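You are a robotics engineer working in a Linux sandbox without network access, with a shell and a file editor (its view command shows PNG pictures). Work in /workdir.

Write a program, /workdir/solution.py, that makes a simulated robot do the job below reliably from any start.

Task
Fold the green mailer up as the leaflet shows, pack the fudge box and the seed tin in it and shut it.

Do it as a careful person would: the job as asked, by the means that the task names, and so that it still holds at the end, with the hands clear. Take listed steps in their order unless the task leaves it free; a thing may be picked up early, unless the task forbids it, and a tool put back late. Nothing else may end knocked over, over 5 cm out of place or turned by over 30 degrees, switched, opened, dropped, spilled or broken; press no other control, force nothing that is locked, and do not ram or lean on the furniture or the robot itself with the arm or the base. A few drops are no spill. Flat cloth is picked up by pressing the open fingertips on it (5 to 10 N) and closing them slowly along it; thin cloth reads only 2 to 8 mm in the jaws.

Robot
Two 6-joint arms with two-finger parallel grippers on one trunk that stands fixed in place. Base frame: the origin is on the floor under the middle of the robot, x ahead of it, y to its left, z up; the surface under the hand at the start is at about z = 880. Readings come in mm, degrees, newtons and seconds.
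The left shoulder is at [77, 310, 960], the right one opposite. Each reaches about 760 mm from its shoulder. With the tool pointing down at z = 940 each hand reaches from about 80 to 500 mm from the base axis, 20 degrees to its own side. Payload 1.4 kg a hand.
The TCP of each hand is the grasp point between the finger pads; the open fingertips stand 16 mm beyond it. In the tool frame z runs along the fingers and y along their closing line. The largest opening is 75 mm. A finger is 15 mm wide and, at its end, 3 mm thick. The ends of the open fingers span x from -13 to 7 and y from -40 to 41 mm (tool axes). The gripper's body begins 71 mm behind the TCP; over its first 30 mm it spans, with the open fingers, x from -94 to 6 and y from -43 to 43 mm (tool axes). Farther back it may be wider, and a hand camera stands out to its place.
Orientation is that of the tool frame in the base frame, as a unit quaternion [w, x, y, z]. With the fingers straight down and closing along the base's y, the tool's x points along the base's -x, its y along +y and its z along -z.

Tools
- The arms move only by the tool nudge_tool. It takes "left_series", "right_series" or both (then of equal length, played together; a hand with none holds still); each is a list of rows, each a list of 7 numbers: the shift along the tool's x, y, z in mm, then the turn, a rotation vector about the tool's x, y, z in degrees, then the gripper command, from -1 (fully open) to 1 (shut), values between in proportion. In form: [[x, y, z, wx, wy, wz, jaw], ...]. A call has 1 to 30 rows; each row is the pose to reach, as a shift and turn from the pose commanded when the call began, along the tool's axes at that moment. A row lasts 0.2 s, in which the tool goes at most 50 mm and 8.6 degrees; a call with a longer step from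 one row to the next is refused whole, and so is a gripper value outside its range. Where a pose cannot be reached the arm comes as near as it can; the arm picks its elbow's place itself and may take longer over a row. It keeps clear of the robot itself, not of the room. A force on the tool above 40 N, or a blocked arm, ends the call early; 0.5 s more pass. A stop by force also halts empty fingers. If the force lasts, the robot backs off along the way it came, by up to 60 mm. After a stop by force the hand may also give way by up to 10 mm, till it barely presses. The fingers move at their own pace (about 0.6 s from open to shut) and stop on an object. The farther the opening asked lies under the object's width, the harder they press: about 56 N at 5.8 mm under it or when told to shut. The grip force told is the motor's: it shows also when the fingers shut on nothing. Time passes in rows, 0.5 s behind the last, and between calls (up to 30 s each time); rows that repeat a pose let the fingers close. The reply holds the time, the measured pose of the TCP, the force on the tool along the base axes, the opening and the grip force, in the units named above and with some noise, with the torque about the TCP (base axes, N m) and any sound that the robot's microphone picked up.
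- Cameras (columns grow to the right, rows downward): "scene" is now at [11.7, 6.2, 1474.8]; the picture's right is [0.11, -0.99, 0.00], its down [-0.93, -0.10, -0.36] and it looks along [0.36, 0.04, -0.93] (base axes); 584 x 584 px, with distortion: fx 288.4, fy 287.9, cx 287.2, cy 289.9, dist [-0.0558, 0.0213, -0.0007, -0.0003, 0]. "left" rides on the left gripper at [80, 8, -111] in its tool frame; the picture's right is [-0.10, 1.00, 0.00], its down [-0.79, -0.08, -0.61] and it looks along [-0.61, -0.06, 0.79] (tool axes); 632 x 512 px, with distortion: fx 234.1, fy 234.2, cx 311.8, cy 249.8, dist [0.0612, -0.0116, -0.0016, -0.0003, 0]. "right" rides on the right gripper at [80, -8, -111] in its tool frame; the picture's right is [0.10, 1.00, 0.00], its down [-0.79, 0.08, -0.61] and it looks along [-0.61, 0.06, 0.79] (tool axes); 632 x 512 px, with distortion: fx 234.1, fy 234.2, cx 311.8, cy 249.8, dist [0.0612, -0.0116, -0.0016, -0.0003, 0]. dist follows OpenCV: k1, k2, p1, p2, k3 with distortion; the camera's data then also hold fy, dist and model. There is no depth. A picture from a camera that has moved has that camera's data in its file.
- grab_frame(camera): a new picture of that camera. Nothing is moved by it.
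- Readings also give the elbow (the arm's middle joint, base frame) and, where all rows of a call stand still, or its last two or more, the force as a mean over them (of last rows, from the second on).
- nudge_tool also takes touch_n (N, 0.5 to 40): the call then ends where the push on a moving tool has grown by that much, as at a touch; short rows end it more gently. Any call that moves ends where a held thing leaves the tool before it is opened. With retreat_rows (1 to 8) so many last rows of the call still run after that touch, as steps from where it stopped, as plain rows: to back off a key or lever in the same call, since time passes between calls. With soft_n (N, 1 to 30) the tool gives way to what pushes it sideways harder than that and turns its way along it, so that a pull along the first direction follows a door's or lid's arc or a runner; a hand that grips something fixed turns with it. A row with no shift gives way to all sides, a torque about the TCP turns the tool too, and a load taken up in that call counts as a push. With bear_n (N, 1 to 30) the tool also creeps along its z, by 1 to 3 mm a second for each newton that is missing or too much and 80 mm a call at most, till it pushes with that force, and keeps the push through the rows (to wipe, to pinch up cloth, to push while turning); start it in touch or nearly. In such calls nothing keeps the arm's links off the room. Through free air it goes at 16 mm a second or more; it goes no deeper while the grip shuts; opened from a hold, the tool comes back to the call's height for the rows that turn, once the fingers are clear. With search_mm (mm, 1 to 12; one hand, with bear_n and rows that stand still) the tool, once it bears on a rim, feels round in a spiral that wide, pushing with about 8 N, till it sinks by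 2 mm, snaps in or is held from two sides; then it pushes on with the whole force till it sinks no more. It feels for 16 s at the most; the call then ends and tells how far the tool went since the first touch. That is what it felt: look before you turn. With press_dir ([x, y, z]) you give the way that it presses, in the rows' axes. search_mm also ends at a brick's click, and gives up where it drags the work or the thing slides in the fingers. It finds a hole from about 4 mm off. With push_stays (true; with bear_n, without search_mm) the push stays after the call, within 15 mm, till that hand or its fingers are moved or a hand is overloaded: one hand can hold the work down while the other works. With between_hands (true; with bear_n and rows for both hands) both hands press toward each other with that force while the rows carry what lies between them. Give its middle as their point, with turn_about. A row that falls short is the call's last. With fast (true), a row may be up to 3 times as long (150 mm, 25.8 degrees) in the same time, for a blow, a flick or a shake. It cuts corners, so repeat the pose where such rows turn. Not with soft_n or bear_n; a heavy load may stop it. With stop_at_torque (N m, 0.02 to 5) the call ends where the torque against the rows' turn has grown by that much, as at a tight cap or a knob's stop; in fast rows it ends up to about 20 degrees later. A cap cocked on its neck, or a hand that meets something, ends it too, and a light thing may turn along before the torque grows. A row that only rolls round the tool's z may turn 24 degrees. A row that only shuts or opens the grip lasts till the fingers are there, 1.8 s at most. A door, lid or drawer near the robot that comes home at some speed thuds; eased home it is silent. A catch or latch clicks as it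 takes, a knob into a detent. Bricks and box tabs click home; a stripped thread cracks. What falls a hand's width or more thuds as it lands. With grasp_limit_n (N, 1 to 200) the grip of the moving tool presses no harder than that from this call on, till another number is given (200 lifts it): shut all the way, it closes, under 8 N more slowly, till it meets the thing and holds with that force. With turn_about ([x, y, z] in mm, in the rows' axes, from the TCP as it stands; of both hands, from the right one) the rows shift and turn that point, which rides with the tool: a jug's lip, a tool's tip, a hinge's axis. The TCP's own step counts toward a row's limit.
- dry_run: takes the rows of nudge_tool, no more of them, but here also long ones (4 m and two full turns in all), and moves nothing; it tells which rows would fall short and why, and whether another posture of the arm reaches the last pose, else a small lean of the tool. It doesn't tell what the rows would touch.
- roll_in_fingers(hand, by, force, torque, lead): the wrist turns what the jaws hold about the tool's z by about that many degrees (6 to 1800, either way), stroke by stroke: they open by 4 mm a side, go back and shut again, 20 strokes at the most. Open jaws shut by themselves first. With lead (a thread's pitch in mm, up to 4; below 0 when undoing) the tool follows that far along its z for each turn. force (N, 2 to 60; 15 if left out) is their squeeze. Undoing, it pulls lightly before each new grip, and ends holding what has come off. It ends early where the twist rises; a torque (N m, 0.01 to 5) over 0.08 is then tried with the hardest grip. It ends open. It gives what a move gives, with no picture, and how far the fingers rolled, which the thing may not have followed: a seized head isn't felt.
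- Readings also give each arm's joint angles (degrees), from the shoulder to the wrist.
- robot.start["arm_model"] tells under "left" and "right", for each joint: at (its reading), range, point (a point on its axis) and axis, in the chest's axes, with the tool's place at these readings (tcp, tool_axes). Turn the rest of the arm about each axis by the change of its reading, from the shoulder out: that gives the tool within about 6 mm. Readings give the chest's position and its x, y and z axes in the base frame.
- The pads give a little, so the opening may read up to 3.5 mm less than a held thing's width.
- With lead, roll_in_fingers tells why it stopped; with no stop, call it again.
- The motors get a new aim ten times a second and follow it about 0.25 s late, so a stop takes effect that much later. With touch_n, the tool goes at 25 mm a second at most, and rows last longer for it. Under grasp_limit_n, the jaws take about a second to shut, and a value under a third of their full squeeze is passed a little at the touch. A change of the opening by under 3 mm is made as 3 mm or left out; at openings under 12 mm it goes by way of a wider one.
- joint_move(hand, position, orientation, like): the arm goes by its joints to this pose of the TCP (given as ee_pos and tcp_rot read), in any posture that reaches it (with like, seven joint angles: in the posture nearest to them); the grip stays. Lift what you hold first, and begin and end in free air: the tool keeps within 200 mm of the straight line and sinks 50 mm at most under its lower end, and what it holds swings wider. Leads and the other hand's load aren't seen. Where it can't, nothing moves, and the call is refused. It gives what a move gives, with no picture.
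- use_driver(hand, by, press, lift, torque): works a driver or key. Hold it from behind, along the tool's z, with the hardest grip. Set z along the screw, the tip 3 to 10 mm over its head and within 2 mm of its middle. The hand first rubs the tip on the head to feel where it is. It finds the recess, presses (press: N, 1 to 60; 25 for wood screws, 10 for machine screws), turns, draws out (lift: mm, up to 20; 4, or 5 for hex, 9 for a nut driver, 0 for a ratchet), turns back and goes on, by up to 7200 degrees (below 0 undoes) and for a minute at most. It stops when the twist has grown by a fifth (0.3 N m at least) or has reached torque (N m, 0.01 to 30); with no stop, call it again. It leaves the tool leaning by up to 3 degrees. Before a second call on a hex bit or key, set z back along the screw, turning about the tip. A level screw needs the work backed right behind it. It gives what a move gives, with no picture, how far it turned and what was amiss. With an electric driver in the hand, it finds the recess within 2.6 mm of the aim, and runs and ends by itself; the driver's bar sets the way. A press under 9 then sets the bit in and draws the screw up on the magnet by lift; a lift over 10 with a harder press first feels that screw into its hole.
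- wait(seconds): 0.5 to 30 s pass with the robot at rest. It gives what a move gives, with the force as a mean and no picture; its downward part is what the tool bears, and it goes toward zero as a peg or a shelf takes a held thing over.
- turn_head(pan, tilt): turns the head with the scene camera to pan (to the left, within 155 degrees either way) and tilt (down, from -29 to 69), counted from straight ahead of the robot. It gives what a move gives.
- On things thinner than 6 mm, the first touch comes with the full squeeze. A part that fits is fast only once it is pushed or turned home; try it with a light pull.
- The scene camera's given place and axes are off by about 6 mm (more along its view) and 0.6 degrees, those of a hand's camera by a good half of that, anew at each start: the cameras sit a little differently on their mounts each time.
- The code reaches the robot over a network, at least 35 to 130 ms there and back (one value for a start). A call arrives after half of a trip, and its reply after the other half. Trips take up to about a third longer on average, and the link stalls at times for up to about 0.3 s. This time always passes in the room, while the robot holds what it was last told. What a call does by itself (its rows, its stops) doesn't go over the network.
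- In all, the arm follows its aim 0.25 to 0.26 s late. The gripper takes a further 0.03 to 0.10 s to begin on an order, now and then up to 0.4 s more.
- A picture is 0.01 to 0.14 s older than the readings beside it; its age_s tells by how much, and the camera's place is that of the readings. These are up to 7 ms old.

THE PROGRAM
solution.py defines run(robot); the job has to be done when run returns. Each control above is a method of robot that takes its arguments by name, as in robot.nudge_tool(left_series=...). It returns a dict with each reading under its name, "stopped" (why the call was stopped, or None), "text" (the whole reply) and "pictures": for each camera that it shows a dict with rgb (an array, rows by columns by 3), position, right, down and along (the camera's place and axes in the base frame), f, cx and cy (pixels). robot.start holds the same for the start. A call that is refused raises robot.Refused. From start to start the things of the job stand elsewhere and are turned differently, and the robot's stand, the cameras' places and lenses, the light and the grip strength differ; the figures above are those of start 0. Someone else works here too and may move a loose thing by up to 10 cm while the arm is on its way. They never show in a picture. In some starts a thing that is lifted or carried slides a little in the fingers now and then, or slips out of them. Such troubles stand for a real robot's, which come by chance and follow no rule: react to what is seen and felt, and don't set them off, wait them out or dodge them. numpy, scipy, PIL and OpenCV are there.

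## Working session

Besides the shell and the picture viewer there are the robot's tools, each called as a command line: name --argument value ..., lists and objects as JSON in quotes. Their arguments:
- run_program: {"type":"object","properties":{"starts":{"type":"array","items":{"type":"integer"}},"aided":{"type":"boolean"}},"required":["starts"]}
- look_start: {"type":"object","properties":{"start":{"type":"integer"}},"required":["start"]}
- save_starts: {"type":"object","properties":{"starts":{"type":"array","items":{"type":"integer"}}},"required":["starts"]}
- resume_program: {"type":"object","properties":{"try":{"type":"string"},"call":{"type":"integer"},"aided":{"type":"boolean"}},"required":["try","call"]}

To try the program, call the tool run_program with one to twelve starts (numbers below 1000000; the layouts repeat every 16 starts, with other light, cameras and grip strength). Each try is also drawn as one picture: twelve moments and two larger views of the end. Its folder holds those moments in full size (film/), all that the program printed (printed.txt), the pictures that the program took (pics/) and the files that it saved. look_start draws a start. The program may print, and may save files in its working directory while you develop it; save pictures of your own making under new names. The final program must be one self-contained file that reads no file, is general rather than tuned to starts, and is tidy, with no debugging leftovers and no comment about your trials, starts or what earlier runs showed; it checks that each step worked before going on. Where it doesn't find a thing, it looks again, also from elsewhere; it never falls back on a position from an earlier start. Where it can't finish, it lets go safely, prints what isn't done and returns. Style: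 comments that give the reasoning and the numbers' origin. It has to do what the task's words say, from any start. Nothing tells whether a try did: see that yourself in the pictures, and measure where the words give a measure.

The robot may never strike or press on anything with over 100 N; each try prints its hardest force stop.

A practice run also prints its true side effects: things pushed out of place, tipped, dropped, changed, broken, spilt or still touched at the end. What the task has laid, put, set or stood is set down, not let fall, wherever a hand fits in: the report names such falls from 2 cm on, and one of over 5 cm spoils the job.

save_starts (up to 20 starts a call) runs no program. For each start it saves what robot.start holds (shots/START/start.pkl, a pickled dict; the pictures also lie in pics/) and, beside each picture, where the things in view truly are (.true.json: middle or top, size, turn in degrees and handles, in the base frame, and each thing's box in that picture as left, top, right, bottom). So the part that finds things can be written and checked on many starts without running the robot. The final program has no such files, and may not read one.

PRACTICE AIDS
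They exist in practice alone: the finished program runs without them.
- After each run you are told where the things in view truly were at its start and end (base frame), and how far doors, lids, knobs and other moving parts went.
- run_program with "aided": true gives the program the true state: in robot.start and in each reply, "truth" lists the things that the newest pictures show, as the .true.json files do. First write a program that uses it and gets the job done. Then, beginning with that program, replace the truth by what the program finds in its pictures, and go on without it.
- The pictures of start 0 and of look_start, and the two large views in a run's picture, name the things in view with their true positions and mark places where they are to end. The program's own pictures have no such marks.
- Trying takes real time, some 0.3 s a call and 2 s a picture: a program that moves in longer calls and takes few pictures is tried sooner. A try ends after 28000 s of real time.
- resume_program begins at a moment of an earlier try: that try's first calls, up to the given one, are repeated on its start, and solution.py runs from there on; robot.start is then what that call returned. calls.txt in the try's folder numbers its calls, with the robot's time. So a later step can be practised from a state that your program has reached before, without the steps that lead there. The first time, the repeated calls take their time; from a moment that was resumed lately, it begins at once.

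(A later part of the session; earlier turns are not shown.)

run_program --starts '[8,5,2,12,14,3]' --aided true

```text
start 8: the program ran to its end; ended at 487 s after 381 calls; force stops 1, the hardest at 40 N; side effects: none; picture: runs/062_start8/film.png
truly, at the start (base frame, mm): green mailer middle [329.0, 183.0, 741.0], turned -98.0 degrees; fudge box middle [489.0, -235.0, 759.0], turned -169.0 degrees; green mailer inside top [333.0, 183.0, 743.0], turned -98.0 degrees; seed tin middle [476.0, -136.0, 758.0], turned -176.0 degrees; coffee bean beaker middle [340.0, -650.0, 920.0], turned 90.0 degrees; sponge middle [485.0, -555.0, 896.0]; green mailer right outer wall middle [310.0, 43.0, 741.0], turned to 0.0 degrees (shut 90.0, open 0.0); green mailer front wall middle [231.0, 196.0, 741.0], turned to 0.0 degrees (shut 90.0, open 0.0); green mailer right front ear middle [214.0, 62.0, 741.0], turned to -0.0 degrees (shut 90.0, open 0.0); green mailer back wall middle [427.0, 170.0, 741.0], turned to -0.0 degrees (shut 90.0, open 0.0); green mailer right wall top middle [305.0, 8.0, 741.0], turned to 0.0 degrees (shut 90.0, open 0.0); green mailer right back ear middle [408.0, 37.0, 741.0], turned to 0.0 degrees (shut 90.0, open 0.0); green mailer right inner wall middle [301.0, -27.0, 741.0], turned to 0.0 degrees (shut 90.0, open 0.0); green mailer left outer wall middle [347.0, 323.0, 741.0], turned to 0.0 degrees (shut 90.0, open 0.0); green mailer left front ear middle [250.0, 330.0, 741.0], turned to -0.0 degrees (shut 90.0, open 0.0); green mailer lid middle [523.0, 157.0, 741.0], turned to 0.0 degrees (shut 90.0, open 0.0)
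truly, at the end (base frame, mm): green mailer middle [557.0, 19.0, 741.0], turned -107.0 degrees; fudge box middle [561.0, 57.0, 753.0], turned 171.0 degrees; green mailer inside top [561.0, 18.0, 743.0], turned -107.0 degrees; seed tin middle [557.0, -24.0, 752.0], turned 162.0 degrees; green mailer right lid wing middle [534.0, -70.0, 838.0], turned to 102.5 degrees (shut 90.0, open 0.0); green mailer right wall top middle [527.0, -82.0, 807.0], turned to 79.6 degrees (shut 90.0, open 0.0); green mailer left lid wing middle [587.0, 107.0, 838.0], turned to 98.7 degrees (shut 90.0, open 0.0); green mailer left wall top middle [587.0, 120.0, 807.0], turned to 80.8 degrees (shut 90.0, open 0.0); gift board middle [490.0, -210.0, 744.0], turned -177.0 degrees; green mailer right outer wall middle [526.0, -85.0, 774.0], turned to 89.7 degrees (shut 90.0, open 0.0); green mailer right inner wall middle [528.0, -78.0, 776.0], turned to 99.6 degrees (shut 90.0, open 0.0); green mailer left outer wall middle [588.0, 123.0, 774.0], turned to 89.6 degrees (shut 90.0, open 0.0); green mailer tuck flap middle [509.0, 33.0, 890.0], turned to 67.9 degrees (shut 90.0, open 0.0); green mailer left inner wall middle [586.0, 116.0, 776.0], turned to 98.5 degrees (shut 90.0, open 0.0); green mailer lid middle [578.0, 13.0, 853.0], turned to 43.8 degrees (shut 90.0, open 0.0); green mailer front wall middle [494.0, 38.0, 774.0], turned to 90.1 degrees (shut 90.0, open 0.0)
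truly, parts that move: green mailer right outer wall turns from 90 (shut) to 0 (open) degrees: 0 at the start, 0 to 90.9 on the way, 89.7 at the end; green mailer front wall turns from 90 (shut) to 0 (open) degrees: 0 at the start, 0 to 151.7 on the way, 90.1 at the end; green mailer right front ear turns from 90 (shut) to 0 (open) degrees: -0 at the start, -47.3 to 156.2 on the way, 89.6 at the end; green mailer back wall turns from 90 (shut) to 0 (open) degrees: -0 at the start, -0 to 91.2 on the way, 89.9 at the end; green mailer right wall top turns from 90 (shut) to 0 (open) degrees: 0 at the start, -0.5 to 98.8 on the way, 79.6 at the end; green mailer right back ear turns from 90 (shut) to 0 (open) degrees: 0 at the start, -1.2 to 159.9 on the way, 89.6 at the end; green mailer right inner wall turns from 90 (shut) to 0 (open) degrees: 0 at the start, 0 to 111.8 on the way, 99.6 at the end; green mailer left outer wall turns from 90 (shut) to 0 (open) degrees: 0 at the start, 0 to 90.4 on the way, 89.6 at the end
shut the lid: stopped in row 10 (left hand): the force on the tool passed its limit at 40 N (the readings are from after the stop); the commanded pose is now the measured one
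shut the lid: the mailer does not lie still

start 5: the program ran to its end; ended at 347 s after 263 calls; force stops 0; side effects: none; picture: runs/062_start5/film.png
truly, at the start (base frame, mm): green mailer middle [310.0, 138.0, 741.0], turned -79.0 degrees; fudge box middle [300.0, -295.0, 759.0], turned 153.0 degrees; green mailer inside top [314.0, 138.0, 743.0], turned -79.0 degrees; seed tin middle [350.0, -209.0, 758.0], turned 146.0 degrees; coffee bean beaker middle [390.0, -650.0, 920.0], turned 90.0 degrees; sponge middle [535.0, -555.0, 896.0]; green mailer back wall middle [407.0, 157.0, 741.0], turned to -0.0 degrees (shut 90.0, open 0.0); green mailer right outer wall middle [338.0, -1.0, 741.0], turned to 0.0 degrees (shut 90.0, open 0.0); green mailer front wall middle [213.0, 118.0, 741.0], turned to 0.0 degrees (shut 90.0, open 0.0); green mailer right back ear middle [433.0, 25.0, 741.0], turned to 0.0 degrees (shut 90.0, open 0.0); green mailer right wall top middle [345.0, -36.0, 741.0], turned to 0.0 degrees (shut 90.0, open 0.0); green mailer right front ear middle [241.0, -14.0, 741.0], turned to -0.0 degrees (shut 90.0, open 0.0); green mailer left outer wall middle [282.0, 276.0, 741.0], turned to 0.0 degrees (shut 90.0, open 0.0); green mailer right inner wall middle [352.0, -70.0, 741.0], turned to 0.0 degrees (shut 90.0, open 0.0); green mailer left back ear middle [379.0, 289.0, 741.0], turned to 0.0 degrees (shut 90.0, open 0.0); green mailer lid middle [503.0, 177.0, 741.0], turned to 0.0 degrees (shut 90.0, open 0.0)
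truly, at the end (base frame, mm): green mailer middle [386.0, 57.0, 741.0], turned -90.0 degrees; fudge box middle [300.0, -295.0, 759.0], turned 153.0 degrees; green mailer inside top [390.0, 57.0, 743.0], turned -90.0 degrees; seed tin middle [350.0, -209.0, 758.0], turned 146.0 degrees; green mailer right lid wing middle [456.0, -64.0, 873.0], turned to 0.1 degrees (shut 90.0, open 0.0); green mailer left lid wing middle [458.0, 178.0, 873.0], turned to -3.6 degrees (shut 90.0, open 0.0); green mailer left wall top middle [386.0, 162.0, 807.0], turned to 81.0 degrees (shut 90.0, open 0.0); green mailer right wall top middle [386.0, -48.0, 807.0], turned to 81.2 degrees (shut 90.0, open 0.0); green mailer left front ear middle [349.0, 162.0, 773.0], turned to 89.6 degrees (shut 90.0, open 0.0); green mailer left outer wall middle [386.0, 166.0, 774.0], turned to 89.6 degrees (shut 90.0, open 0.0); green mailer left inner wall middle [386.0, 158.0, 776.0], turned to 98.3 degrees (shut 90.0, open 0.0); green mailer right outer wall middle [386.0, -51.0, 774.0], turned to 89.6 degrees (shut 90.0, open 0.0); green mailer right back ear middle [423.0, -48.0, 773.0], turned to 89.6 degrees (shut 90.0, open 0.0); green mailer right inner wall middle [386.0, -44.0, 776.0], turned to 98.1 degrees (shut 90.0, open 0.0); green mailer left back ear middle [423.0, 162.0, 773.0], turned to 89.6 degrees (shut 90.0, open 0.0); gift board middle [325.0, -252.0, 744.0], turned 150.0 degrees
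truly, parts that move: green mailer back wall turns from 90 (shut) to 0 (open) degrees: -0 at the start, -0 to 90.6 on the way, 89.2 at the end; green mailer right outer wall turns from 90 (shut) to 0 (open) degrees: 0 at the start, -0.1 to 91.6 on the way, 89.6 at the end; green mailer front wall turns from 90 (shut) to 0 (open) degrees: 0 at the start, 0 to 154 on the way, 89.5 at the end; green mailer right back ear turns from 90 (shut) to 0 (open) degrees: 0 at the start, -1.6 to 162.9 on the way, 89.6 at the end; green mailer right wall top turns from 90 (shut) to 0 (open) degrees: 0 at the start, -0.6 to 99.1 on the way, 81.2 at the end; green mailer right front ear turns from 90 (shut) to 0 (open) degrees: -0 at the start, -54.8 to 156 on the way, 89.6 at the end; green mailer left outer wall turns from 90 (shut) to 0 (open) degrees: 0 at the start, 0 to 90.4 on the way, 89.6 at the end; green mailer right inner wall turns from 90 (shut) to 0 (open) degrees: 0 at the start, 0 to 110.8 on the way, 98.1 at the end

start 2: the program ran to its end; ended at 409 s after 328 calls; force stops 2, the hardest at 42 N; side effects: none; picture: runs/062_start2/film.png
truly, at the start (base frame, mm): green mailer middle [428.0, 110.0, 741.0], turned -31.0 degrees; fudge box middle [400.0, -291.0, 759.0], turned 65.0 degrees; green mailer inside top [430.0, 114.0, 743.0], turned -31.0 degrees; seed tin middle [488.0, -338.0, 758.0], turned 58.0 degrees; green mailer left lid wing middle [427.0, 342.0, 741.0], turned to 0.0 degrees (shut 90.0, open 0.0); gift board middle [444.0, -314.0, 744.0], turned 62.0 degrees; green mailer left back ear middle [364.0, 264.0, 741.0], turned to 0.0 degrees (shut 90.0, open 0.0); green mailer tuck flap middle [579.0, 358.0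, 741.0], turned to -0.0 degrees (shut 90.0, open 0.0); green mailer lid middle [530.0, 278.0, 741.0], turned to 0.0 degrees (shut 90.0, open 0.0); green mailer left inner wall middle [247.0, 221.0, 741.0], turned to 0.0 degrees (shut 90.0, open 0.0); green mailer left wall top middle [277.0, 203.0, 741.0], turned to 0.0 degrees (shut 90.0, open 0.0); green mailer right front ear middle [492.0, -43.0, 741.0], turned to -0.0 degrees (shut 90.0, open 0.0); green mailer left outer wall middle [307.0, 184.0, 741.0], turned to 0.0 degrees (shut 90.0, open 0.0); green mailer front wall middle [376.0, 26.0, 741.0], turned to 0.0 degrees (shut 90.0, open 0.0); green mailer back wall middle [479.0, 195.0, 741.0], turned to -0.0 degrees (shut 90.0, open 0.0); green mailer left front ear middle [262.0, 97.0, 741.0], turned to -0.0 degrees (shut 90.0, open 0.0)
truly, at the end (base frame, mm): green mailer middle [393.0, 175.0, 742.0], turned -88.0 degrees; fudge box middle [409.0, -295.0, 759.0], turned 66.0 degrees; green mailer inside top [397.0, 175.0, 743.0], turned -88.0 degrees; seed tin middle [488.0, -338.0, 758.0], turned 58.0 degrees; green mailer left inner wall middle [388.0, 313.0, 831.0], turned to 34.3 degrees (shut 90.0, open 0.0); green mailer right inner wall middle [400.0, -3.0, 791.0], turned to 67.7 degrees (shut 90.0, open 0.0); green mailer left wall top middle [388.0, 322.0, 798.0], turned to 20.7 degrees (shut 90.0, open 0.0); green mailer right wall top middle [400.0, 0.0, 757.0], turned to 9.4 degrees (shut 90.0, open 0.0); green mailer left front ear middle [344.0, 277.0, 779.0], turned to 92.5 degrees (shut 90.0, open 0.0); green mailer right back ear middle [478.0, 69.0, 782.0], turned to 83.1 degrees (shut 90.0, open 0.0); green mailer right front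 ear middle [352.0, 66.0, 779.0], turned to 84.8 degrees (shut 90.0, open 0.0); green mailer right outer wall middle [399.0, 35.0, 749.0], turned to 12.9 degrees (shut 90.0, open 0.0); green mailer left outer wall middle [389.0, 302.0, 768.0], turned to 54.0 degrees (shut 90.0, open 0.0); green mailer right lid wing middle [582.0, 60.0, 800.0], turned to -1.4 degrees (shut 90.0, open 0.0); green mailer left back ear middle [470.0, 285.0, 782.0], turned to 85.1 degrees (shut 90.0, open 0.0); green mailer front wall middle [319.0, 172.0, 773.0], turned to 75.5 degrees (shut 90.0, open 0.0)
truly, parts that move: green mailer left lid wing turns from 90 (shut) to 0 (open) degrees: 0 at the start, 0 to 22.3 on the way, 8.3 at the end; green mailer left back ear turns from 90 (shut) to 0 (open) degrees: 0 at the start, -1.4 to 158.1 on the way, 85.1 at the end; green mailer tuck flap turns from 90 (shut) to 0 (open) degrees: -0 at the start, -0.2 to -0 on the way, -0.2 at the end; green mailer lid turns from 90 (shut) to 0 (open) degrees: 0 at the start, -1.6 to 7.1 on the way, -1.6 at the end; green mailer left inner wall turns from 90 (shut) to 0 (open) degrees: 0 at the start, -0.1 to 69.8 on the way, 34.3 at the end; green mailer left wall top turns from 90 (shut) to 0 (open) degrees: 0 at the start, -0.1 to 40.3 on the way, 20.7 at the end; green mailer right front ear turns from 90 (shut) to 0 (open) degrees: -0 at the start, -45.2 to 156.2 on the way, 84.8 at the end; green mailer left outer wall turns from 90 (shut) to 0 (open) degrees: 0 at the start, -5.6 to 100.5 on the way, 54 at the end
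raise the front wall: the finger has slipped off the edge
lock the left side: stopped in row 3 (right hand): the force on the tool passed its limit at 42 N (the readings are from after the stop); the commanded pose is now the measured one
lock the left side: stopped in row 2 (left hand): the force on the tool passed its limit at 42 N (the readings are from after the stop); the commanded pose is now the measured one
pack the fudge box: the right hand cannot reach
pack the fudge box: the right hand cannot reach

start 12: the program ran to its end; ended at 312 s after 226 calls; force stops 1, the hardest at 47 N; side effects: none; picture: runs/062_start12/film.png
truly, at the start (base frame, mm): green mailer middle [440.0, 82.0, 741.0], turned -68.0 degrees; fudge box middle [514.0, -257.0, 759.0], turned -104.0 degrees; green mailer inside top [444.0, 84.0, 743.0], turned -68.0 degrees; seed tin middle [419.0, -227.0, 758.0], turned -111.0 degrees; coffee bean beaker middle [390.0, -650.0, 920.0], turned 90.0 degrees; sponge middle [535.0, -555.0, 896.0]; green mailer left inner wall middle [361.0, 279.0, 741.0], turned to 0.0 degrees (shut 90.0, open 0.0); green mailer left wall top middle [374.0, 246.0, 741.0], turned to 0.0 degrees (shut 90.0, open 0.0); green mailer left back ear middle [480.0, 244.0, 741.0], turned to 0.0 degrees (shut 90.0, open 0.0); green mailer left outer wall middle [387.0, 213.0, 741.0], turned to 0.0 degrees (shut 90.0, open 0.0); green mailer left lid wing middle [578.0, 269.0, 741.0], turned to 0.0 degrees (shut 90.0, open 0.0); green mailer left front ear middle [299.0, 171.0, 741.0], turned to -0.0 degrees (shut 90.0, open 0.0); gift board middle [467.0, -242.0, 744.0], turned -107.0 degrees; grounds cup middle [720.0, -680.0,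 920.0], turned 90.0 degrees
truly, at the end (base frame, mm): green mailer middle [390.0, 147.0, 741.0], turned -89.0 degrees; fudge box middle [514.0, -257.0, 759.0], turned -104.0 degrees; green mailer inside top [394.0, 147.0, 743.0], turned -89.0 degrees; seed tin middle [419.0, -227.0, 758.0], turned -111.0 degrees; green mailer right lid wing middle [499.0, 27.0, 866.0], turned to -1.4 degrees (shut 90.0, open 0.0); green mailer right wall top middle [393.0, -3.0, 795.0], turned to 28.9 degrees (shut 90.0, open 0.0); green mailer right inner wall middle [392.0, 24.0, 815.0], turned to 69.4 degrees (shut 90.0, open 0.0); green mailer left lid wing middle [491.0, 270.0, 868.0], turned to 9.5 degrees (shut 90.0, open 0.0); green mailer left front ear middle [352.0, 252.0, 773.0], turned to 88.5 degrees (shut 90.0, open 0.0); green mailer left inner wall middle [387.0, 359.0, 742.0], turned to 0.0 degrees (shut 90.0, open 0.0); green mailer left wall top middle [387.0, 324.0, 742.0], turned to 0.1 degrees (shut 90.0, open 0.0); green mailer right outer wall middle [392.0, 18.0, 767.0], turned to 50.6 degrees (shut 90.0, open 0.0); green mailer left back ear middle [436.0, 254.0, 780.0], turned to 87.0 degrees (shut 90.0, open 0.0); green mailer right back ear middle [439.0, 40.0, 780.0], turned to 85.6 degrees (shut 90.0, open 0.0); green mailer left outer wall middle [388.0, 288.0, 742.0], turned to 0.4 degrees (shut 90.0, open 0.0); green mailer right front ear middle [355.0, 40.0, 773.0], turned to 87.3 degrees (shut 90.0, open 0.0)
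truly, parts that move: green mailer left inner wall turns from 90 (shut) to 0 (open) degrees: 0 at the start, 0 to 0 on the way, 0 at the end; green mailer left wall top turns from 90 (shut) to 0 (open) degrees: 0 at the start, 0 to 0.1 on the way, 0.1 at the end; green mailer left back ear turns from 90 (shut) to 0 (open) degrees: 0 at the start, -0.8 to 161.6 on the way, 87 at the end; green mailer left outer wall turns from 90 (shut) to 0 (open) degrees: 0 at the start, 0 to 11 on the way, 0.4 at the end; green mailer left lid wing turns from 90 (shut) to 0 (open) degrees: 0 at the start, 0 to 22.9 on the way, 9.5 at the end; green mailer left front ear turns from 90 (shut) to 0 (open) degrees: -0 at the start, -54.2 to 165.1 on the way, 88.5 at the end; green mailer right front ear turns from 90 (shut) to 0 (open) degrees: -0 at the start, -52.8 to 155.6 on the way, 87.3 at the end; green mailer right inner wall turns from 90 (shut) to 0 (open) degrees: 0 at the start, 0 to 129.5 on the way, 69.4 at the end
lock the right side: stopped in row 4 (right hand): the force on the tool passed its limit at 47 N (the readings are from after the stop); the commanded pose is now the measured one

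start 14: the program ran to its end; ended at 98 s after 73 calls; force stops 0; side effects: none; picture: runs/062_start14/film.png
truly, at the start (base frame, mm): green mailer middle [367.0, 2.0, 741.0], turned -93.0 degrees; fudge box middle [516.0, -264.0, 759.0], turned 18.0 degrees; green mailer inside top [371.0, 1.0, 743.0], turned -93.0 degrees; seed tin middle [542.0, -361.0, 758.0], turned 11.0 degrees; green mailer front wall middle [268.0, 7.0, 741.0], turned to 0.0 degrees (shut 90.0, open 0.0); green mailer left front ear middle [277.0, 142.0, 741.0], turned to -0.0 degrees (shut 90.0, open 0.0); green mailer left outer wall middle [375.0, 142.0, 741.0], turned to 0.0 degrees (shut 90.0, open 0.0); green mailer left wall top middle [377.0, 178.0, 741.0], turned to 0.0 degrees (shut 90.0, open 0.0); green mailer right front ear middle [262.0, -127.0, 741.0], turned to -0.0 degrees (shut 90.0, open 0.0); coffee bean beaker middle [440.0, -700.0, 920.0], turned 90.0 degrees; green mailer left inner wall middle [379.0, 213.0, 741.0], turned to 0.0 degrees (shut 90.0, open 0.0); green mailer back wall middle [466.0, -4.0, 741.0], turned to -0.0 degrees (shut 90.0, open 0.0); green mailer right outer wall middle [359.0, -139.0, 741.0], turned to 0.0 degrees (shut 90.0, open 0.0); green mailer left back ear middle [472.0, 131.0, 741.0], turned to 0.0 degrees (shut 90.0, open 0.0); green mailer right wall top middle [357.0, -175.0, 741.0], turned to 0.0 degrees (shut 90.0, open 0.0); green mailer right back ear middle [457.0, -139.0, 741.0], turned to 0.0 degrees (shut 90.0, open 0.0)
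truly, at the end (base frame, mm): green mailer middle [368.0, 1.0, 741.0], turned -93.0 degrees; fudge box middle [516.0, -264.0, 759.0], turned 18.0 degrees; green mailer inside top [372.0, 1.0, 743.0], turned -93.0 degrees; seed tin middle [542.0, -361.0, 758.0], turned 11.0 degrees; green mailer left inner wall middle [380.0, 213.0, 742.0], turned to -0.0 degrees (shut 90.0, open 0.0); green mailer right inner wall middle [356.0, -211.0, 742.0], turned to -0.0 degrees (shut 90.0, open 0.0); green mailer left wall top middle [378.0, 178.0, 742.0], turned to -0.0 degrees (shut 90.0, open 0.0); green mailer right wall top middle [358.0, -175.0, 742.0], turned to -0.0 degrees (shut 90.0, open 0.0); green mailer left outer wall middle [376.0, 142.0, 742.0], turned to 0.1 degrees (shut 90.0, open 0.0); green mailer right outer wall middle [360.0, -140.0, 742.0], turned to 0.0 degrees (shut 90.0, open 0.0); green mailer right back ear middle [458.0, -139.0, 742.0], turned to 0.0 degrees (shut 90.0, open 0.0); green mailer left back ear middle [473.0, 130.0, 742.0], turned to 0.0 degrees (shut 90.0, open 0.0); green mailer left front ear middle [278.0, 141.0, 742.0], turned to 0.0 degrees (shut 90.0, open 0.0); green mailer right front ear middle [263.0, -128.0, 742.0], turned to 0.0 degrees (shut 90.0, open 0.0); gift board middle [529.0, -312.0, 744.0], turned 15.0 degrees; green mailer right lid wing middle [559.0, -131.0, 742.0], turned to 0.0 degrees (shut 90.0, open 0.0)
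truly, parts that move: green mailer front wall turns from 90 (shut) to 0 (open) degrees: 0 at the start, -0.5 to 0 on the way, 0 at the end; green mailer left front ear turns from 90 (shut) to 0 (open) degrees: -0 at the start, -0.2 to -0 on the way, 0 at the end; green mailer left outer wall turns from 90 (shut) to 0 (open) degrees: 0 at the start, 0 to 0.1 on the way, 0.1 at the end; green mailer left wall top turns from 90 (shut) to 0 (open) degrees: 0 at the start, 0 to 0 on the way, -0 at the end; green mailer right front ear turns from 90 (shut) to 0 (open) degrees: -0 at the start, -0.2 to -0 on the way, 0 at the end; green mailer left inner wall turns from 90 (shut) to 0 (open) degrees: 0 at the start, 0 to 0 on the way, -0 at the end; green mailer back wall turns from 90 (shut) to 0 (open) degrees: -0 at the start, -0 to 0.4 on the way, -0 at the end; green mailer right outer wall turns from 90 (shut) to 0 (open) degrees: 0 at the start, 0 to 0.1 on the way, 0 at the end
raise the front wall: the finger has slipped off the edge
raise the front wall: the right hand does not meet the table

start 3: the program ran to its end; ended at 103 s after 77 calls; force stops 1, the hardest at 46 N; side effects: none; picture: runs/062_start3/film.png
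truly, at the start (base frame, mm): green mailer middle [331.0, 84.0, 741.0], turned -59.0 degrees; fudge box middle [416.0, -285.0, 759.0], turned 120.0 degrees; green mailer inside top [335.0, 86.0, 743.0], turned -59.0 degrees; seed tin middle [505.0, -240.0, 758.0], turned 113.0 degrees; coffee bean beaker middle [340.0, -650.0, 920.0], turned 90.0 degrees; sponge middle [485.0, -555.0, 896.0]; green mailer left outer wall middle [258.0, 204.0, 741.0], turned to 0.0 degrees (shut 90.0, open 0.0); green mailer back wall middle [416.0, 135.0, 741.0], turned to -0.0 degrees (shut 90.0, open 0.0); green mailer front wall middle [247.0, 33.0, 741.0], turned to 0.0 degrees (shut 90.0, open 0.0); green mailer left back ear middle [345.0, 250.0, 741.0], turned to 0.0 degrees (shut 90.0, open 0.0); green mailer left wall top middle [240.0, 235.0, 741.0], turned to 0.0 degrees (shut 90.0, open 0.0); green mailer left front ear middle [178.0, 149.0, 741.0], turned to -0.0 degrees (shut 90.0, open 0.0); green mailer left inner wall middle [221.0, 265.0, 741.0], turned to 0.0 degrees (shut 90.0, open 0.0); green mailer right outer wall middle [404.0, -37.0, 741.0], turned to 0.0 degrees (shut 90.0, open 0.0); green mailer lid middle [499.0, 186.0, 741.0], turned to 0.0 degrees (shut 90.0, open 0.0); green mailer right back ear middle [485.0, 19.0, 741.0], turned to 0.0 degrees (shut 90.0, open 0.0)
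truly, at the end (base frame, mm): green mailer middle [338.0, 77.0, 743.0], turned -58.0 degrees; fudge box middle [416.0, -285.0, 759.0], turned 120.0 degrees; green mailer inside top [341.0, 79.0, 745.0], turned -58.0 degrees; seed tin middle [505.0, -240.0, 758.0], turned 113.0 degrees; green mailer right front ear middle [325.0, -89.0, 746.0], turned to 0.0 degrees (shut 90.0, open 0.0); green mailer right inner wall middle [449.0, -104.0, 744.0], turned to -0.0 degrees (shut 90.0, open 0.0); green mailer right wall top middle [430.0, -74.0, 744.0], turned to -0.0 degrees (shut 90.0, open 0.0); green mailer right outer wall middle [412.0, -43.0, 743.0], turned to 0.4 degrees (shut 90.0, open 0.0); green mailer left wall top middle [245.0, 228.0, 744.0], turned to -0.0 degrees (shut 90.0, open 0.0); green mailer left inner wall middle [227.0, 258.0, 744.0], turned to -0.0 degrees (shut 90.0, open 0.0); green mailer left outer wall middle [264.0, 197.0, 744.0], turned to 0.4 degrees (shut 90.0, open 0.0); green mailer left back ear middle [350.0, 243.0, 745.0], turned to 0.1 degrees (shut 90.0, open 0.0); gift board middle [460.0, -263.0, 744.0], turned 117.0 degrees; green mailer left front ear middle [184.0, 141.0, 746.0], turned to 0.8 degrees (shut 90.0, open 0.0); green mailer front wall middle [254.0, 25.0, 746.0], turned to -0.0 degrees (shut 90.0, open 0.0); green mailer right back ear middle [492.0, 13.0, 745.0], turned to 0.0 degrees (shut 90.0, open 0.0)
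truly, parts that move: green mailer left outer wall turns from 90 (shut) to 0 (open) degrees: 0 at the start, 0 to 3.2 on the way, 0.4 at the end; green mailer back wall turns from 90 (shut) to 0 (open) degrees: -0 at the start, -0 to 31.5 on the way, 7.1 at the end; green mailer front wall turns from 90 (shut) to 0 (open) degrees: 0 at the start, -0.2 to 6.3 on the way, -0 at the end; green mailer left back ear turns from 90 (shut) to 0 (open) degrees: 0 at the start, 0 to 0.1 on the way, 0.1 at the end; green mailer left wall top turns from 90 (shut) to 0 (open) degrees: 0 at the start, 0 to 0 on the way, -0 at the end; green mailer left front ear turns from 90 (shut) to 0 (open) degrees: -0 at the start, -0 to 0.8 on the way, 0.8 at the end; green mailer left inner wall turns from 90 (shut) to 0 (open) degrees: 0 at the start, 0 to 0 on the way, -0 at the end; green mailer right outer wall turns from 90 (shut) to 0 (open) degrees: 0 at the start, 0 to 3 on the way, 0.4 at the end
raise the front wall: the finger has slipped off the edge
raise the front wall: stopped in row 3 (left hand): the force on the tool passed its limit at 46 N (the readings are from after the stop); the commanded pose is now the measured one
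```

```bash
cd /workdir; dev/sm 062
```

```text
#### 062_start12
== 0 raise the front wall @28 t=35
   moved[0.6 0.1 0.4] err[-1.5  2.2  0.4] TILT=4/0 FR=79/79 BA=6/5 LFE=-0/-1 RFE=-0/-1
   moved[-7.8 -1.  -0.5] err[-1.4  2.1 -0.1] TILT=4/0 FR=90/90 BA=5/5 LFE=-27/-26 RFE=-25/-26
== 1 lift the lid @78 t=112
   moved[ 3.6  1.6 -0.5] err[-2.3  0.5  0.2] TILT=0/0 BA=29/28 LI=-1/0 LW=13/14
== 2 raise the back wall @100 t=144
   moved[ -2.  -17.8   5.7] err[-2.   0.5 -0.1] BA=67/67 LI=1/0 LW=14/14
== 3 fold the left ears in @115 t=171
   moved[-0.  -0.5  0.2] err[-1.8  1.  -0.1] LBE=86/87
== 4 fold the right ears in @136 t=200
   moved[-2.1  0.7  0.7] err[-1.7  1.4  0.2] RFE=84/85 RBE=86/86
== 5 lock the right side @156 t=229
   moved[-3.1 -0.3 -0.5] err[-2.5 -0.2  0.2] FR=91/90 BA=72/73 RFE=72/88 RBE=70/86 ROW=73/51 RWT=74/29 RIW=124/69
!! lock the right side: stopped in row 4 (right hand): the force on the tool passed its limit at 47 N (the readings are from after the stop)
   >> stopped in row 4 (right hand): the force on the tool passed its limit at 47 N (the readings are from after the stop)
   moved[-11.8   2.   -1.4] err[-1.3  0.8  0. ] FR=90/90 BA=72/92 RFE=71/87 RBE=42/86 ROW=96/51 RWT=26/29 RIW=25/69
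FAILED RuntimeError: no more goes ['step:1666', 'step:904', 'counted:1664']
#### 062_start14
== 0 raise the front wall @28 t=39
!! raise the front wall: the finger has slipped off the edge
   moved[-0.7 -1.3  0.1] err[-2.3 -1.6 -0.6] TILT=0/0 FR=-1/-0 BA=0/0 LFE=-1/-0 RFE=-1/-0
!! raise the front wall: the right hand does not meet the table
   moved[-0.7 -0.9 -0. ] err[-2.3 -2.2 -0.6] TILT=0/0 FR=-1/0 BA=-0/-0 LFE=-1/0 RFE=-0/0
FAILED RuntimeError: no more goes ['step:1666', 'step:904', 'counted:1664']
#### 062_start2
== 0 raise the front wall @28 t=33
!! raise the front wall: the finger has slipped off the edge
   moved[ 6.  11.3 -0.3] err[-1.6 -0.7  0.4] TILT=0/0 FR=5/0 BA=1/2 LFE=1/-0 RFE=1/-0
   moved[-7.5 -0.3  0.2] err[-0.9 -1.1  0.7] TILT=8/0 FR=87/87 BA=9/8 LFE=-21/-23 RFE=-22/-22
== 1 lift the lid @82 t=113
   moved[ 4.2  1.6 -0.1] err[-0.1 -1.   0.2] TILT=0/0 BA=29/28 LI=-0/0 LW=13/13
== 2 raise the back wall @104 t=148
   moved[ -1.5 -15.8   5.2] err[-0.4 -0.5  0.5] BA=67/68 LI=2/0 LW=14/13
== 3 fold the left ears in @119 t=174
   moved[ 1.5  0.4 -0. ] err[-0.3 -1.  -0.3] LFE=88/92 LBE=85/85
== 4 fold the right ears in @140 t=202
   moved[-1.7  0.5  0.2] err[-0.7 -0.2 -0.3] RFE=93/85 RBE=89/85
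== 5 lock the right side @160 t=231
   moved[-0.9  0.7 -0.7] err[-0.  -0.8  0.2] FR=88/88 BA=73/73 RFE=72/85 RBE=86/85 ROW=90/51 RWT=99/30 RIW=102/69
== 6 lock the left side @197 t=274
!! lock the left side: stopped in row 3 (right hand): the force on the tool passed its limit at 42 N (the readings are from after the stop)
   >> stopped in row 3 (right hand): the force on the tool passed its limit at 42 N (the readings are from after the stop)
   moved[3.9 3.6 0.6] err[ 2.3 -1.6  0.5] BA=59/53 LI=-11/-1 LW=0/8 ROW=93/12 RWT=98/9 RIW=101/68
!! lock the left side: stopped in row 2 (left hand): the force on the tool passed its limit at 42 N (the readings are from after the stop)
   >> stopped in row 2 (left hand): the force on the tool passed its limit at 42 N (the readings are from after the stop)
   >> stopped in row 6 (left hand): the held thing left the tool
   moved[ 4.3  2.  -1.3] err[-0.7 -2.4  0.3] FR=77/76 BA=27/28 LFE=84/92 LBE=85/85 LOW=92/54 LWT=102/21 LIW=118/34 RFE=72/85 ROW=92/13 RWT=98/9 RIW=101/68
== 7 pack the fudge box @289 t=363
!! pack the fudge box: the right hand cannot reach
   moved[ 0.7 -0.3 -0.2] err[ 0.  -2.7  0.1] LFE=84/92 LOW=91/54 LWT=102/21 LIW=118/34 RFE=72/85 ROW=92/13 RWT=98/9 RIW=100/68
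!! pack the fudge box: the right hand cannot reach
   moved[-0.3 -0.3  0. ] err[-0.3 -3.   0.1] LFE=84/92 LOW=90/54 LWT=102/21 LIW=117/34 RFE=72/85 ROW=92/13 RWT=98/9 RIW=100/68
FAILED RuntimeError: no more goes ['step:1666', 'step:904', 'counted:1664']
#### 062_start3
== 0 raise the front wall @28 t=36
!! raise the front wall: the finger has slipped off the edge
   moved[ 5.6  5.1 -0. ] err[0.3 1.7 0.2] TILT=0/0 FR=-1/-0 BA=1/0 LFE=0/1 RFE=0/0
!! raise the front wall: stopped in row 3 (left hand): the force on the tool passed its limit at 46 N (the readings are from after the stop)
   >> stopped in row 3 (left hand): the force on the tool passed its limit at 46 N (the readings are from after the stop)
   moved[ 2.8 -3.4  0.6] err[ 0.   0.2 -0.3] TILT=0/0 FR=4/-0 BA=6/7 LFE=2/1 RFE=2/0
FAILED RuntimeError: no more goes ['step:1666', 'step:904', 'counted:1664']
#### 062_start5
== 0 raise the front wall @28 t=37
   moved[-0.  -0.3  0.8] err[ 0.  -2.4 -0.4] TILT=5/0 FR=87/88 BA=6/5 LFE=-27/-27 RFE=-26/-27
== 1 lift the lid @74 t=99
   moved[ 3.7  1.  -0.3] err[-0.  -0.9 -0. ] TILT=1/0 BA=30/28 LI=-1/0 LW=13/14
== 2 raise the back wall @96 t=130
   moved[ -1.9 -13.1   4.2] err[ 0.3 -0.6  0. ] BA=68/27 LI=1/1 LW=14/14
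== 3 fold the left ears in @111 t=156
   moved[-1.1 -1.7  0.2] err[-0.3 -1.6  0.3] LFE=88/93 LBE=84/85
== 4 fold the right ears in @132 t=185
   moved[-2.7 -1.6  0.3] err[-1.1  0.3  0.1] RFE=84/85 RBE=88/88
== 5 lock the right side @152 t=214
   moved[-4.   0.  -0.5] err[ 0.9  0.1 -0.1] FR=90/89 BA=89/91 RWT=85/80 RIW=101/99
== 6 lock the left side @189 t=258
   moved[-8.6  2.6 -0.4] err[ 0.4 -0.4 -0.4] FR=89/89 BA=87/89 LWT=23/80 LIW=59/99
   moved[-0.9  0.9 -0.2] err[ 1.1 -0.1 -0.2] FR=90/90 BA=87/89 LWT=49/81 LIW=102/98
FAILED RuntimeError: no more goes ['step:1666', 'step:904', 'counted:1664']
#### 062_start8
== 0 raise the front wall @28 t=35
   moved[11.7 -1.8  0.3] err[-0.4 -0.6 -0.4] TILT=4/0 FR=70/87 BA=6/6 LFE=-12/-18 RFE=-15/-23
   moved[ 5.7 -2.3  0.1] err[ 0.8 -0.8 -0.2] TILT=4/0 FR=90/90 BA=6/6 LFE=-17/-19 RFE=-24/-24
== 1 lift the lid @92 t=122
   moved[ 2.5  2.4 -0.7] err[-0.8 -0.3  0.6] TILT=0/0 BA=29/28 LI=-0/0 LW=14/14
== 2 raise the back wall @114 t=153
   moved[ -2.9 -15.5   5.1] err[ 0.  -0.8  0.1] BA=68/68 LI=1/0 LW=15/14
== 3 fold the left ears in @137 t=189
   moved[ 0.8 -0.1  0.1] err[ 0.3 -0.2  0.6] LFE=94/93 LBE=84/85
== 4 fold the right ears in @158 t=218
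   moved[-2.4 -1.6  1.2] err[ 0.1 -0.8  0.1] RFE=86/85 RBE=86/86
== 5 lock the right side @178 t=249
   moved[-4.3  0.4 -0.4] err[-0.2 -0.4  0. ] FR=91/91 BA=83/84 RWT=85/78 RIW=101/102
== 6 lock the left side @215 t=295
   moved[ 2.1 -0.8 -0.2] err[ 0.1  0.2 -0.2] FR=91/90 BA=88/89 LWT=85/80 LIW=101/99 RWT=85/79
== 7 pack the fudge box @257 t=343
   moved[0.4 0.5 0.3] err[ 0.4 -0.  -0.2] LWT=86/80 RWT=86/79
== 8 pack the seed tin @278 t=367
   moved[-0.7 -0.5 -0.3] err[ 0.5 -0.2  1.1] LWT=86/80 RWT=85/79
== 9 fold wings and flap in @299 t=391
   moved[ 0.   2.4 -0. ] err[ 0.4 -0.3  0.6] FL=64/66 RWT=88/79 RW=107/104
== 10 shut the lid @339 t=441
!! shut the lid: stopped in row 10 (left hand): the force on the tool passed its limit at 40 N (the readings are from after the stop)
   >> stopped in row 10 (left hand): the force on the tool passed its limit at 40 N (the readings are from after the stop)
   moved[-23.7  -1.5  -1.8] err[-0.7  0.5  0.3] LI=82/29 FL=91/69 LIW=105/99 RWT=85/79
!! shut the lid: the mailer does not lie still
   moved[-0.8 14.7 -0.4] err[-0.5 -1.1  0.8] FR=85/90 LI=72/44 FL=88/68 LIW=105/98 RWT=85/80
FAILED RuntimeError: no more goes ['step:1666', 'step:904', 'counted:1664']
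```

```bash
cd /workdir; for s in 14 2 3; do echo "## $s"; grep -v 'travel:' runs/062_start$s/log.txt | sed -n '1,/^== 1/p' | cut -c1-200 | head -42; done
```

```text
## 14
CAL [0.3, -0.0, 0.5, 3.4, -0.3, -0.4, 0.7, 0.1, -0.2, -0.7, -4.1, 1.5, -0.3, 0.1, -0.0] [0.6, 0.2, 0.2, 1.2, 1.7, -2.4, -0.6, -0.0, 0.2, -4.9, 0.7, 5.9, -0.4, -0.2, -0.1] [-1.2 -0.4  0.1  0.   0.  -0.
== 0 raise the front wall from call 28 t=39
   look 33 approach moved[ 0.5  0.1 -0.1] err[-0.6 -0.3 -0.7] 5s
[34 53] raise_front:1143<counted l[-7 84 1] d[7 2 6] F[-1 -1 24] w0.0 M[367 2 742]-93
[35 54] feel_table:989<raise_front r[39 -101 12] d[-1 0 0] F[1 0 3] w75.0
[36 54] feel_table:989<raise_front r[39 -101 10] d[-1 0 1] F[0 0 1] w75.0
[37 55] feel_table:989<raise_front r[39 -102 8] d[-1 0 1] F[1 -1 2] w75.0
[38 56] feel_table:989<raise_front r[39 -102 6] d[-1 0 1] F[2 -1 4] w75.0
[39 57] feel_table:989<raise_front r[39 -101 4] d[-1 0 1] F[1 -1 2] w75.0
[40 58] feel_table:989<raise_front r[39 -102 3] d[-1 0 0] F[0 0 2] w75.0
[41 58] feel_table:989<raise_front r[37 -100 2] d[1 -2 -1] F[1 -1 6] w75.0 M[367 2 741]-93
[42 59] feel_table:989<raise_front r[35 -99 1] d[3 -2 -3] F[2 0 4] w75.0
[43 60] raise_front:1146<counted r[35 -96 2] d[3 7 -1] F[3 -6 6] w75.0
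[44 62] raise_front:1148<counted l[-7 80 0] d[7 6 7] F[-2 3 24] w0.0 r[33 -94 1] d[5 0 -4] F[10 -10 21] w75.0
!! raise the front wall: the finger has slipped off the edge
[45 66] raise_front:1151<counted r[35 -25 121] d[3 -37 -12] F[-1 0 -3] w75.0 M[367 1 742]-93
[46 68] release:841 l[-39 103 54] d[0 1 0] F[1 1 -1] w38.1
[47 70] release:841 r[80 -65 153] d[0 0 3] F[-1 0 -1] w75.0
   look 52 step moved[-0.7 -1.3  0.1] err[-2.3 -1.6 -0.6] TILT=0/0 FR=-1/-0 BA=0/0 LFE=-1/-0 RFE=-1/-0 5s
   look 57 approach moved[ 0.7  1.3 -0. ] err[-1.6 -0.3 -0.6] 5s
[58 81] raise_front:1143<counted l[-8 82 1] d[8 4 6] F[-2 -1 24] w0.0
[59 82] feel_table:989<raise_front r[37 -102 14] d[1 0 -1] F[0 1 3] w75.0
[60 83] feel_table:989<raise_front r[38 -101 12] d[0 0 -1] F[0 0 2] w75.0
[61 84] feel_table:989<raise_front r[38 -101 9] d[0 -1 0] F[-1 0 3] w75.0
[62 85] feel_table:989<raise_front r[37 -102 7] d[1 1 0] F[1 0 2] w75.0
[63 85] feel_table:989<raise_front r[38 -102 4] d[0 0 0] F[0 0 2] w75.0
[64 86] feel_table:989<raise_front r[38 -102 2] d[0 1 1] F[0 -1 5] w74.9 M[367 1 741]-93
[65 87] feel_table:989<raise_front r[36 -101 2] d[2 -1 -1] F[2 -2 4] w75.0 M[367 1 742]-93
!! raise the front wall: the right hand does not meet the table
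[66 88] feel_table:989<raise_front r[34 -99 1] d[4 -3 -2] F[1 -1 6] w75.0 M[367 1 741]-93
[67 90] release:841 l[-38 101 52] d[-1 3 2] F[0 -1 -2] w38.1 M[368 1 742]-93
[68 91] release:841 r[36 -103 4] d[2 1 0] F[-1 2 -5] w75.0 M[368 1 741]-93
   look 73 step moved[-0.7 -0.9 -0. ] err[-2.3 -2.2 -0.6] TILT=0/0 FR=-1/0 BA=-0/-0 LFE=-1/0 RFE=-0/0 7s
FAILED RuntimeError: no more goes ['step:1666', 'step:904', 'counted:1664']
## 2
CAL [-0.1, -0.0, 1.1, 2.3, 0.7, -0.4, 0.2, 0.2, 0.2, -1.3, 0.4, -5.8, -0.4, -0.1, 0.1] [0.0, 0.3, 0.4, 1.7, -0.9, 2.7, -0.2, -0.2, -0.2, -1.4, 0.6, -2.9, -0.0, -0.1, 0.1] [-2.5  0.3  0.1  0.   0.  -0.
== 0 raise the front wall from call 28 t=33
   look 33 approach moved[ 0.7 -0.6 -0.1] err[-1.8 -0.3 -0.4] 4s
[34 44] raise_front:1143<counted l[-10 85 0] d[10 1 6] F[-6 -1 26] w0.0 M[428 110 742]-31
[35 46] feel_table:989<raise_front r[39 -103 17] d[-1 1 -2] F[-1 0 2] w75.1
[36 46] feel_table:989<raise_front r[39 -103 15] d[-1 0 -2] F[0 0 1] w75.1
[37 47] feel_table:989<raise_front r[39 -103 13] d[-1 0 -2] F[0 -1 2] w75.1
[38 48] feel_table:989<raise_front r[39 -103 10] d[-1 0 -2] F[-1 0 1] w75.1
[39 49] feel_table:989<raise_front r[38 -103 10] d[0 0 -3] F[-1 -2 4] w75.1
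[40 49] feel_table:989<raise_front r[37 -103 10] d[1 0 -5] F[-2 -4 7] w74.8
[41 50] raise_front:1146<counted r[37 -93 11] d[1 3 -1] F[-2 -6 1] w75.1
[42 52] raise_front:1148<counted l[-10 82 -1] d[10 4 7] F[-6 3 26] w0.0 r[39 -91 11] d[-1 -4 -5] F[1 -8 2] w75.1
!! raise the front wall: the finger has slipped off the edge
[43 56] raise_front:1151<counted r[43 -34 129] d[-5 -29 -11] F[-3 -7 -2] w75.1 M[428 110 743]-31/1
[44 59] release:841 l[-38 90 56] d[-1 0 1] F[3 2 -1] w38.0 M[439 117 744]-32/2 BA=2
[45 60] release:841 r[38 -63 122] d[1 0 1] F[-2 -2 -1] w75.1
   look 50 step moved[ 6.  11.3 -0.3] err[-1.6 -0.7  0.4] TILT=0/0 FR=5/0 BA=1/2 LFE=1/-0 RFE=1/-0 5s
   look 55 approach moved[-0.5  0.5  0.1] err[-2.  -0.2  0.5] 5s
[56 74] raise_front:1143<counted l[-9 83 1] d[9 3 5] F[-5 -1 26] w0.0
[57 75] feel_table:989<raise_front r[38 -102 17] d[0 -1 -2] F[1 1 1] w75.1
[58 76] feel_table:989<raise_front r[37 -102 15] d[1 0 -2] F[0 -1 2] w75.1
[59 77] feel_table:989<raise_front r[38 -103 12] d[0 0 -2] F[-3 -4 2] w75.1
[60 78] feel_table:989<raise_front r[37 -102 11] d[1 0 -2] F[-2 -1 1] w75.1
[61 78] feel_table:989<raise_front r[37 -102 10] d[1 0 -3] F[-2 -3 3] w75.1
[62 79] feel_table:989<raise_front r[37 -102 10] d[2 0 -5] F[-1 -3 7] w74.8
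[63 80] raise_front:1146<counted r[38 -92 11] d[0 2 -1] F[-3 -7 2] w75.1
[64 82] raise_front:1148<counted l[-10 79 -1] d[10 7 7] F[-7 2 26] w0.0 r[39 -90 11] d[-1 -5 -6] F[5 -1 2] w75.1
[65 86] raise_front:1151<counted r[40 -49 126] d[-1 -13 -8] F[-3 -10 0] w75.1 M[446 128 781]-31/36 LOW=4 FR=6 BA=36 ROW=3
[66 89] raise_front:1154<counted r[37 -91 15] d[1 0 -2] F[-3 -6 1] w75.1 M[440 118 752]-32/9 LOW=2 FR=1 BA=9
[67 90] raise_front:1156<counted r[40 -81 19] d[-2 -13 -5] F[1 -5 -1] w75.1
[68 92] raise_front:1157<counted l[-8 60 5] d[8 4 6] F[-5 1 27] w44.9 M[440 118 753]-31/10
[69 93] raise_front:1158<counted l[-9 55 2] d[9 7 7] F[-7 3 26] w45.2 M[440 117 742]-31 FR=27 ROW=1
[70 96] raise_front:1160<counted r[42 -67 51] d[-4 -17 -3] F[1 -2 -4] w67.3 FR=53
[71 99] raise_front:1162<counted l[-9 58 1] d[9 5 6] F[-5 -1 26] w45.5 r[43 -14 41] d[-4 -2 -1] F[-2 -10 10] w22.3 M[440 117 741]-31 RFE=-7 LOW=0 FR=139 BA=5 LFE=-7
[72 99] raise_front:1168<counted r[43 -12 38] d[-4 -1 -2] F[1 -5 11] w22.3 RFE=-15 FR=143 LFE=-15
[73 100] raise_front:1168<counted r[43 -11 35] d[-3 0 -3] F[2 -4 14] w22.3 RFE=-23 FR=145 LFE=-23
[74 101] raise_front:1168<counted r[43 -9 32] d[-3 1 -3] F[0 -8 15] w22.3 RFE=-34 FR=149 LFE=-34
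[75 104] raise_front:1169<counted r[43 -8 30] d[-3 -1 -2] F[1 -6 12] w22.3 RFE=-45 FR=152 LFE=-48
[76 106] raise_front:1170<counted r[38 -75 95] d[2 -1 2] F[1 1 -1] w22.3 RFE=-22 FR=87 LFE=-23
[77 108] raise_front:1172<counted l[-1 63 55] d[1 0 2] F[1 0 -2] w45.5 M[432 122 751]-32/8 BA=8
   look 82 step moved[-7.5 -0.3  0.2] err[-0.9 -1.1  0.7] TILT=8/0 FR=87/87 BA=9/8 LFE=-21/-23 RFE=-22/-22 5s
== 1 lift the lid from call 82 t=113
## 3
CAL [0.1, 0.1, 1.0, 4.3, -0.7, -0.3, -0.4, 1.1, 0.3, 1.4, -0.7, -3.6, -0.1, 0.2, 0.1] [-0.2, 0.3, -0.4, -2.4, -0.6, 0.2, 0.4, -1.1, -0.3, 0.7, -0.7, 0.8, -0.4, -0.2, -0.2] [ 1.2  0.8 -0.5  0.   0.   0
== 0 raise the front wall from call 28 t=36
   look 33 approach moved[-0.3  0.1 -0. ] err[0.9 1.  0.2] 5s
[34 48] raise_front:1143<counted l[-7 82 2] d[7 4 4] F[-3 -1 29] w0.0 M[331 84 742]-59
[35 49] feel_table:989<raise_front r[38 -101 14] d[0 -1 -1] F[0 1 2] w75.0
[36 50] feel_table:989<raise_front r[38 -101 12] d[0 -1 -1] F[0 1 1] w75.0
[37 51] feel_table:989<raise_front r[38 -102 9] d[0 0 -1] F[1 -2 3] w75.0
[38 52] feel_table:989<raise_front r[38 -101 8] d[0 0 -1] F[0 0 2] w75.0
[39 52] feel_table:989<raise_front r[38 -101 7] d[0 0 -3] F[1 -2 6] w75.0
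[40 53] feel_table:989<raise_front r[38 -102 6] d[0 0 -4] F[3 -1 11] w75.0
[41 54] raise_front:1146<counted r[38 -94 6] d[0 4 0] F[1 -4 2] w75.0
[42 56] raise_front:1148<counted l[-7 79 2] d[7 7 4] F[-3 3 27] w0.0 r[39 -91 7] d[-1 -3 -5] F[0 -8 5] w75.0
!! raise the front wall: the finger has slipped off the edge
[43 60] raise_front:1151<counted r[38 -25 125] d[0 -37 -11] F[-1 -2 -1] w75.0
[44 62] release:841 l[-34 101 55] d[0 2 1] F[0 0 -3] w38.1 M[338 81 742]-59
[45 64] release:841 r[78 -64 162] d[-1 0 2] F[0 0 -2] w75.0
   look 50 step moved[ 5.6  5.1 -0. ] err[0.3 1.7 0.2] TILT=0/0 FR=-1/-0 BA=1/0 LFE=0/1 RFE=0/0 5s
   look 55 approach moved[ 0.3 -0.2 -0.1] err[0.6 1.5 0.1] 4s
[56 75] raise_front:1143<counted l[-7 83 2] d[7 3 4] F[-3 -1 29] w0.0
[57 76] feel_table:989<raise_front r[37 -101 15] d[1 0 -2] F[0 -1 2] w75.0
[58 77] feel_table:989<raise_front r[38 -102 12] d[0 0 -1] F[0 -1 2] w75.0
[59 78] feel_table:989<raise_front r[38 -102 10] d[0 0 -1] F[0 0 2] w75.0
[60 78] feel_table:989<raise_front r[38 -101 8] d[0 0 -1] F[1 -1 2] w75.0
[61 79] feel_table:989<raise_front r[38 -102 7] d[1 0 -2] F[1 0 4] w75.0
[62 80] feel_table:989<raise_front r[37 -102 6] d[1 0 -4] F[3 -4 10] w75.0
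[63 81] raise_front:1146<counted r[38 -94 7] d[0 5 0] F[1 -2 2] w75.0
[64 83] raise_front:1148<counted l[-7 80 2] d[7 6 4] F[-4 5 27] w0.0 r[38 -91 7] d[0 -3 -5] F[1 -8 4] w75.0
[65 87] raise_front:1151<counted r[39 -59 118] d[0 -3 -4] F[0 -8 0] w75.0 M[347 86 777]-59/32 LOW=3 BA=32 FR=6 ROW=3
[66 90] raise_front:1154<counted r[38 -93 10] d[0 3 -1] F[0 -5 3] w75.0 M[339 81 746]-59/4 LOW=1 BA=4 FR=2 ROW=1
[67 91] raise_front:1156<counted r[38 -89 12] d[0 -5 -3] F[0 -9 -1] w75.0
[68 93] raise_front:1157<counted l[-14 62 7] d[6 3 3] F[-4 2 25] w45.1 M[340 81 746]-59/4
!! raise the front wall: stopped in row 3 (left hand): the force on the tool passed its limit at 46 N (the readings are from after the stop); the commanded pose is now the measured one
[69 94] raise_front:1158<counted l[-7 62 8] d[0 0 0] F[-6 1 15] w45.6 M[342 79 741]-58 BA=7 FR=-0
   >> stopped in row 3 (left hand): the force on the tool passed its limit at 46 N (the readings are from after the stop); the commanded pose is now the measured one
[70 96] release:841 l[-50 65 52] d[6 5 8] F[2 0 -2] w45.6 M[341 79 742]-58
[71 98] release:841 r[78 -127 55] d[-1 31 5] F[1 1 -2] w75.0 M[338 77 746]-58/4
   look 77 step moved[ 2.8 -3.4  0.6] err[ 0.   0.2 -0.3] TILT=0/0 FR=4/-0 BA=6/7 LFE=2/1 RFE=2/0 5s
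FAILED RuntimeError: no more goes ['step:1666', 'step:904', 'counted:1664']
```

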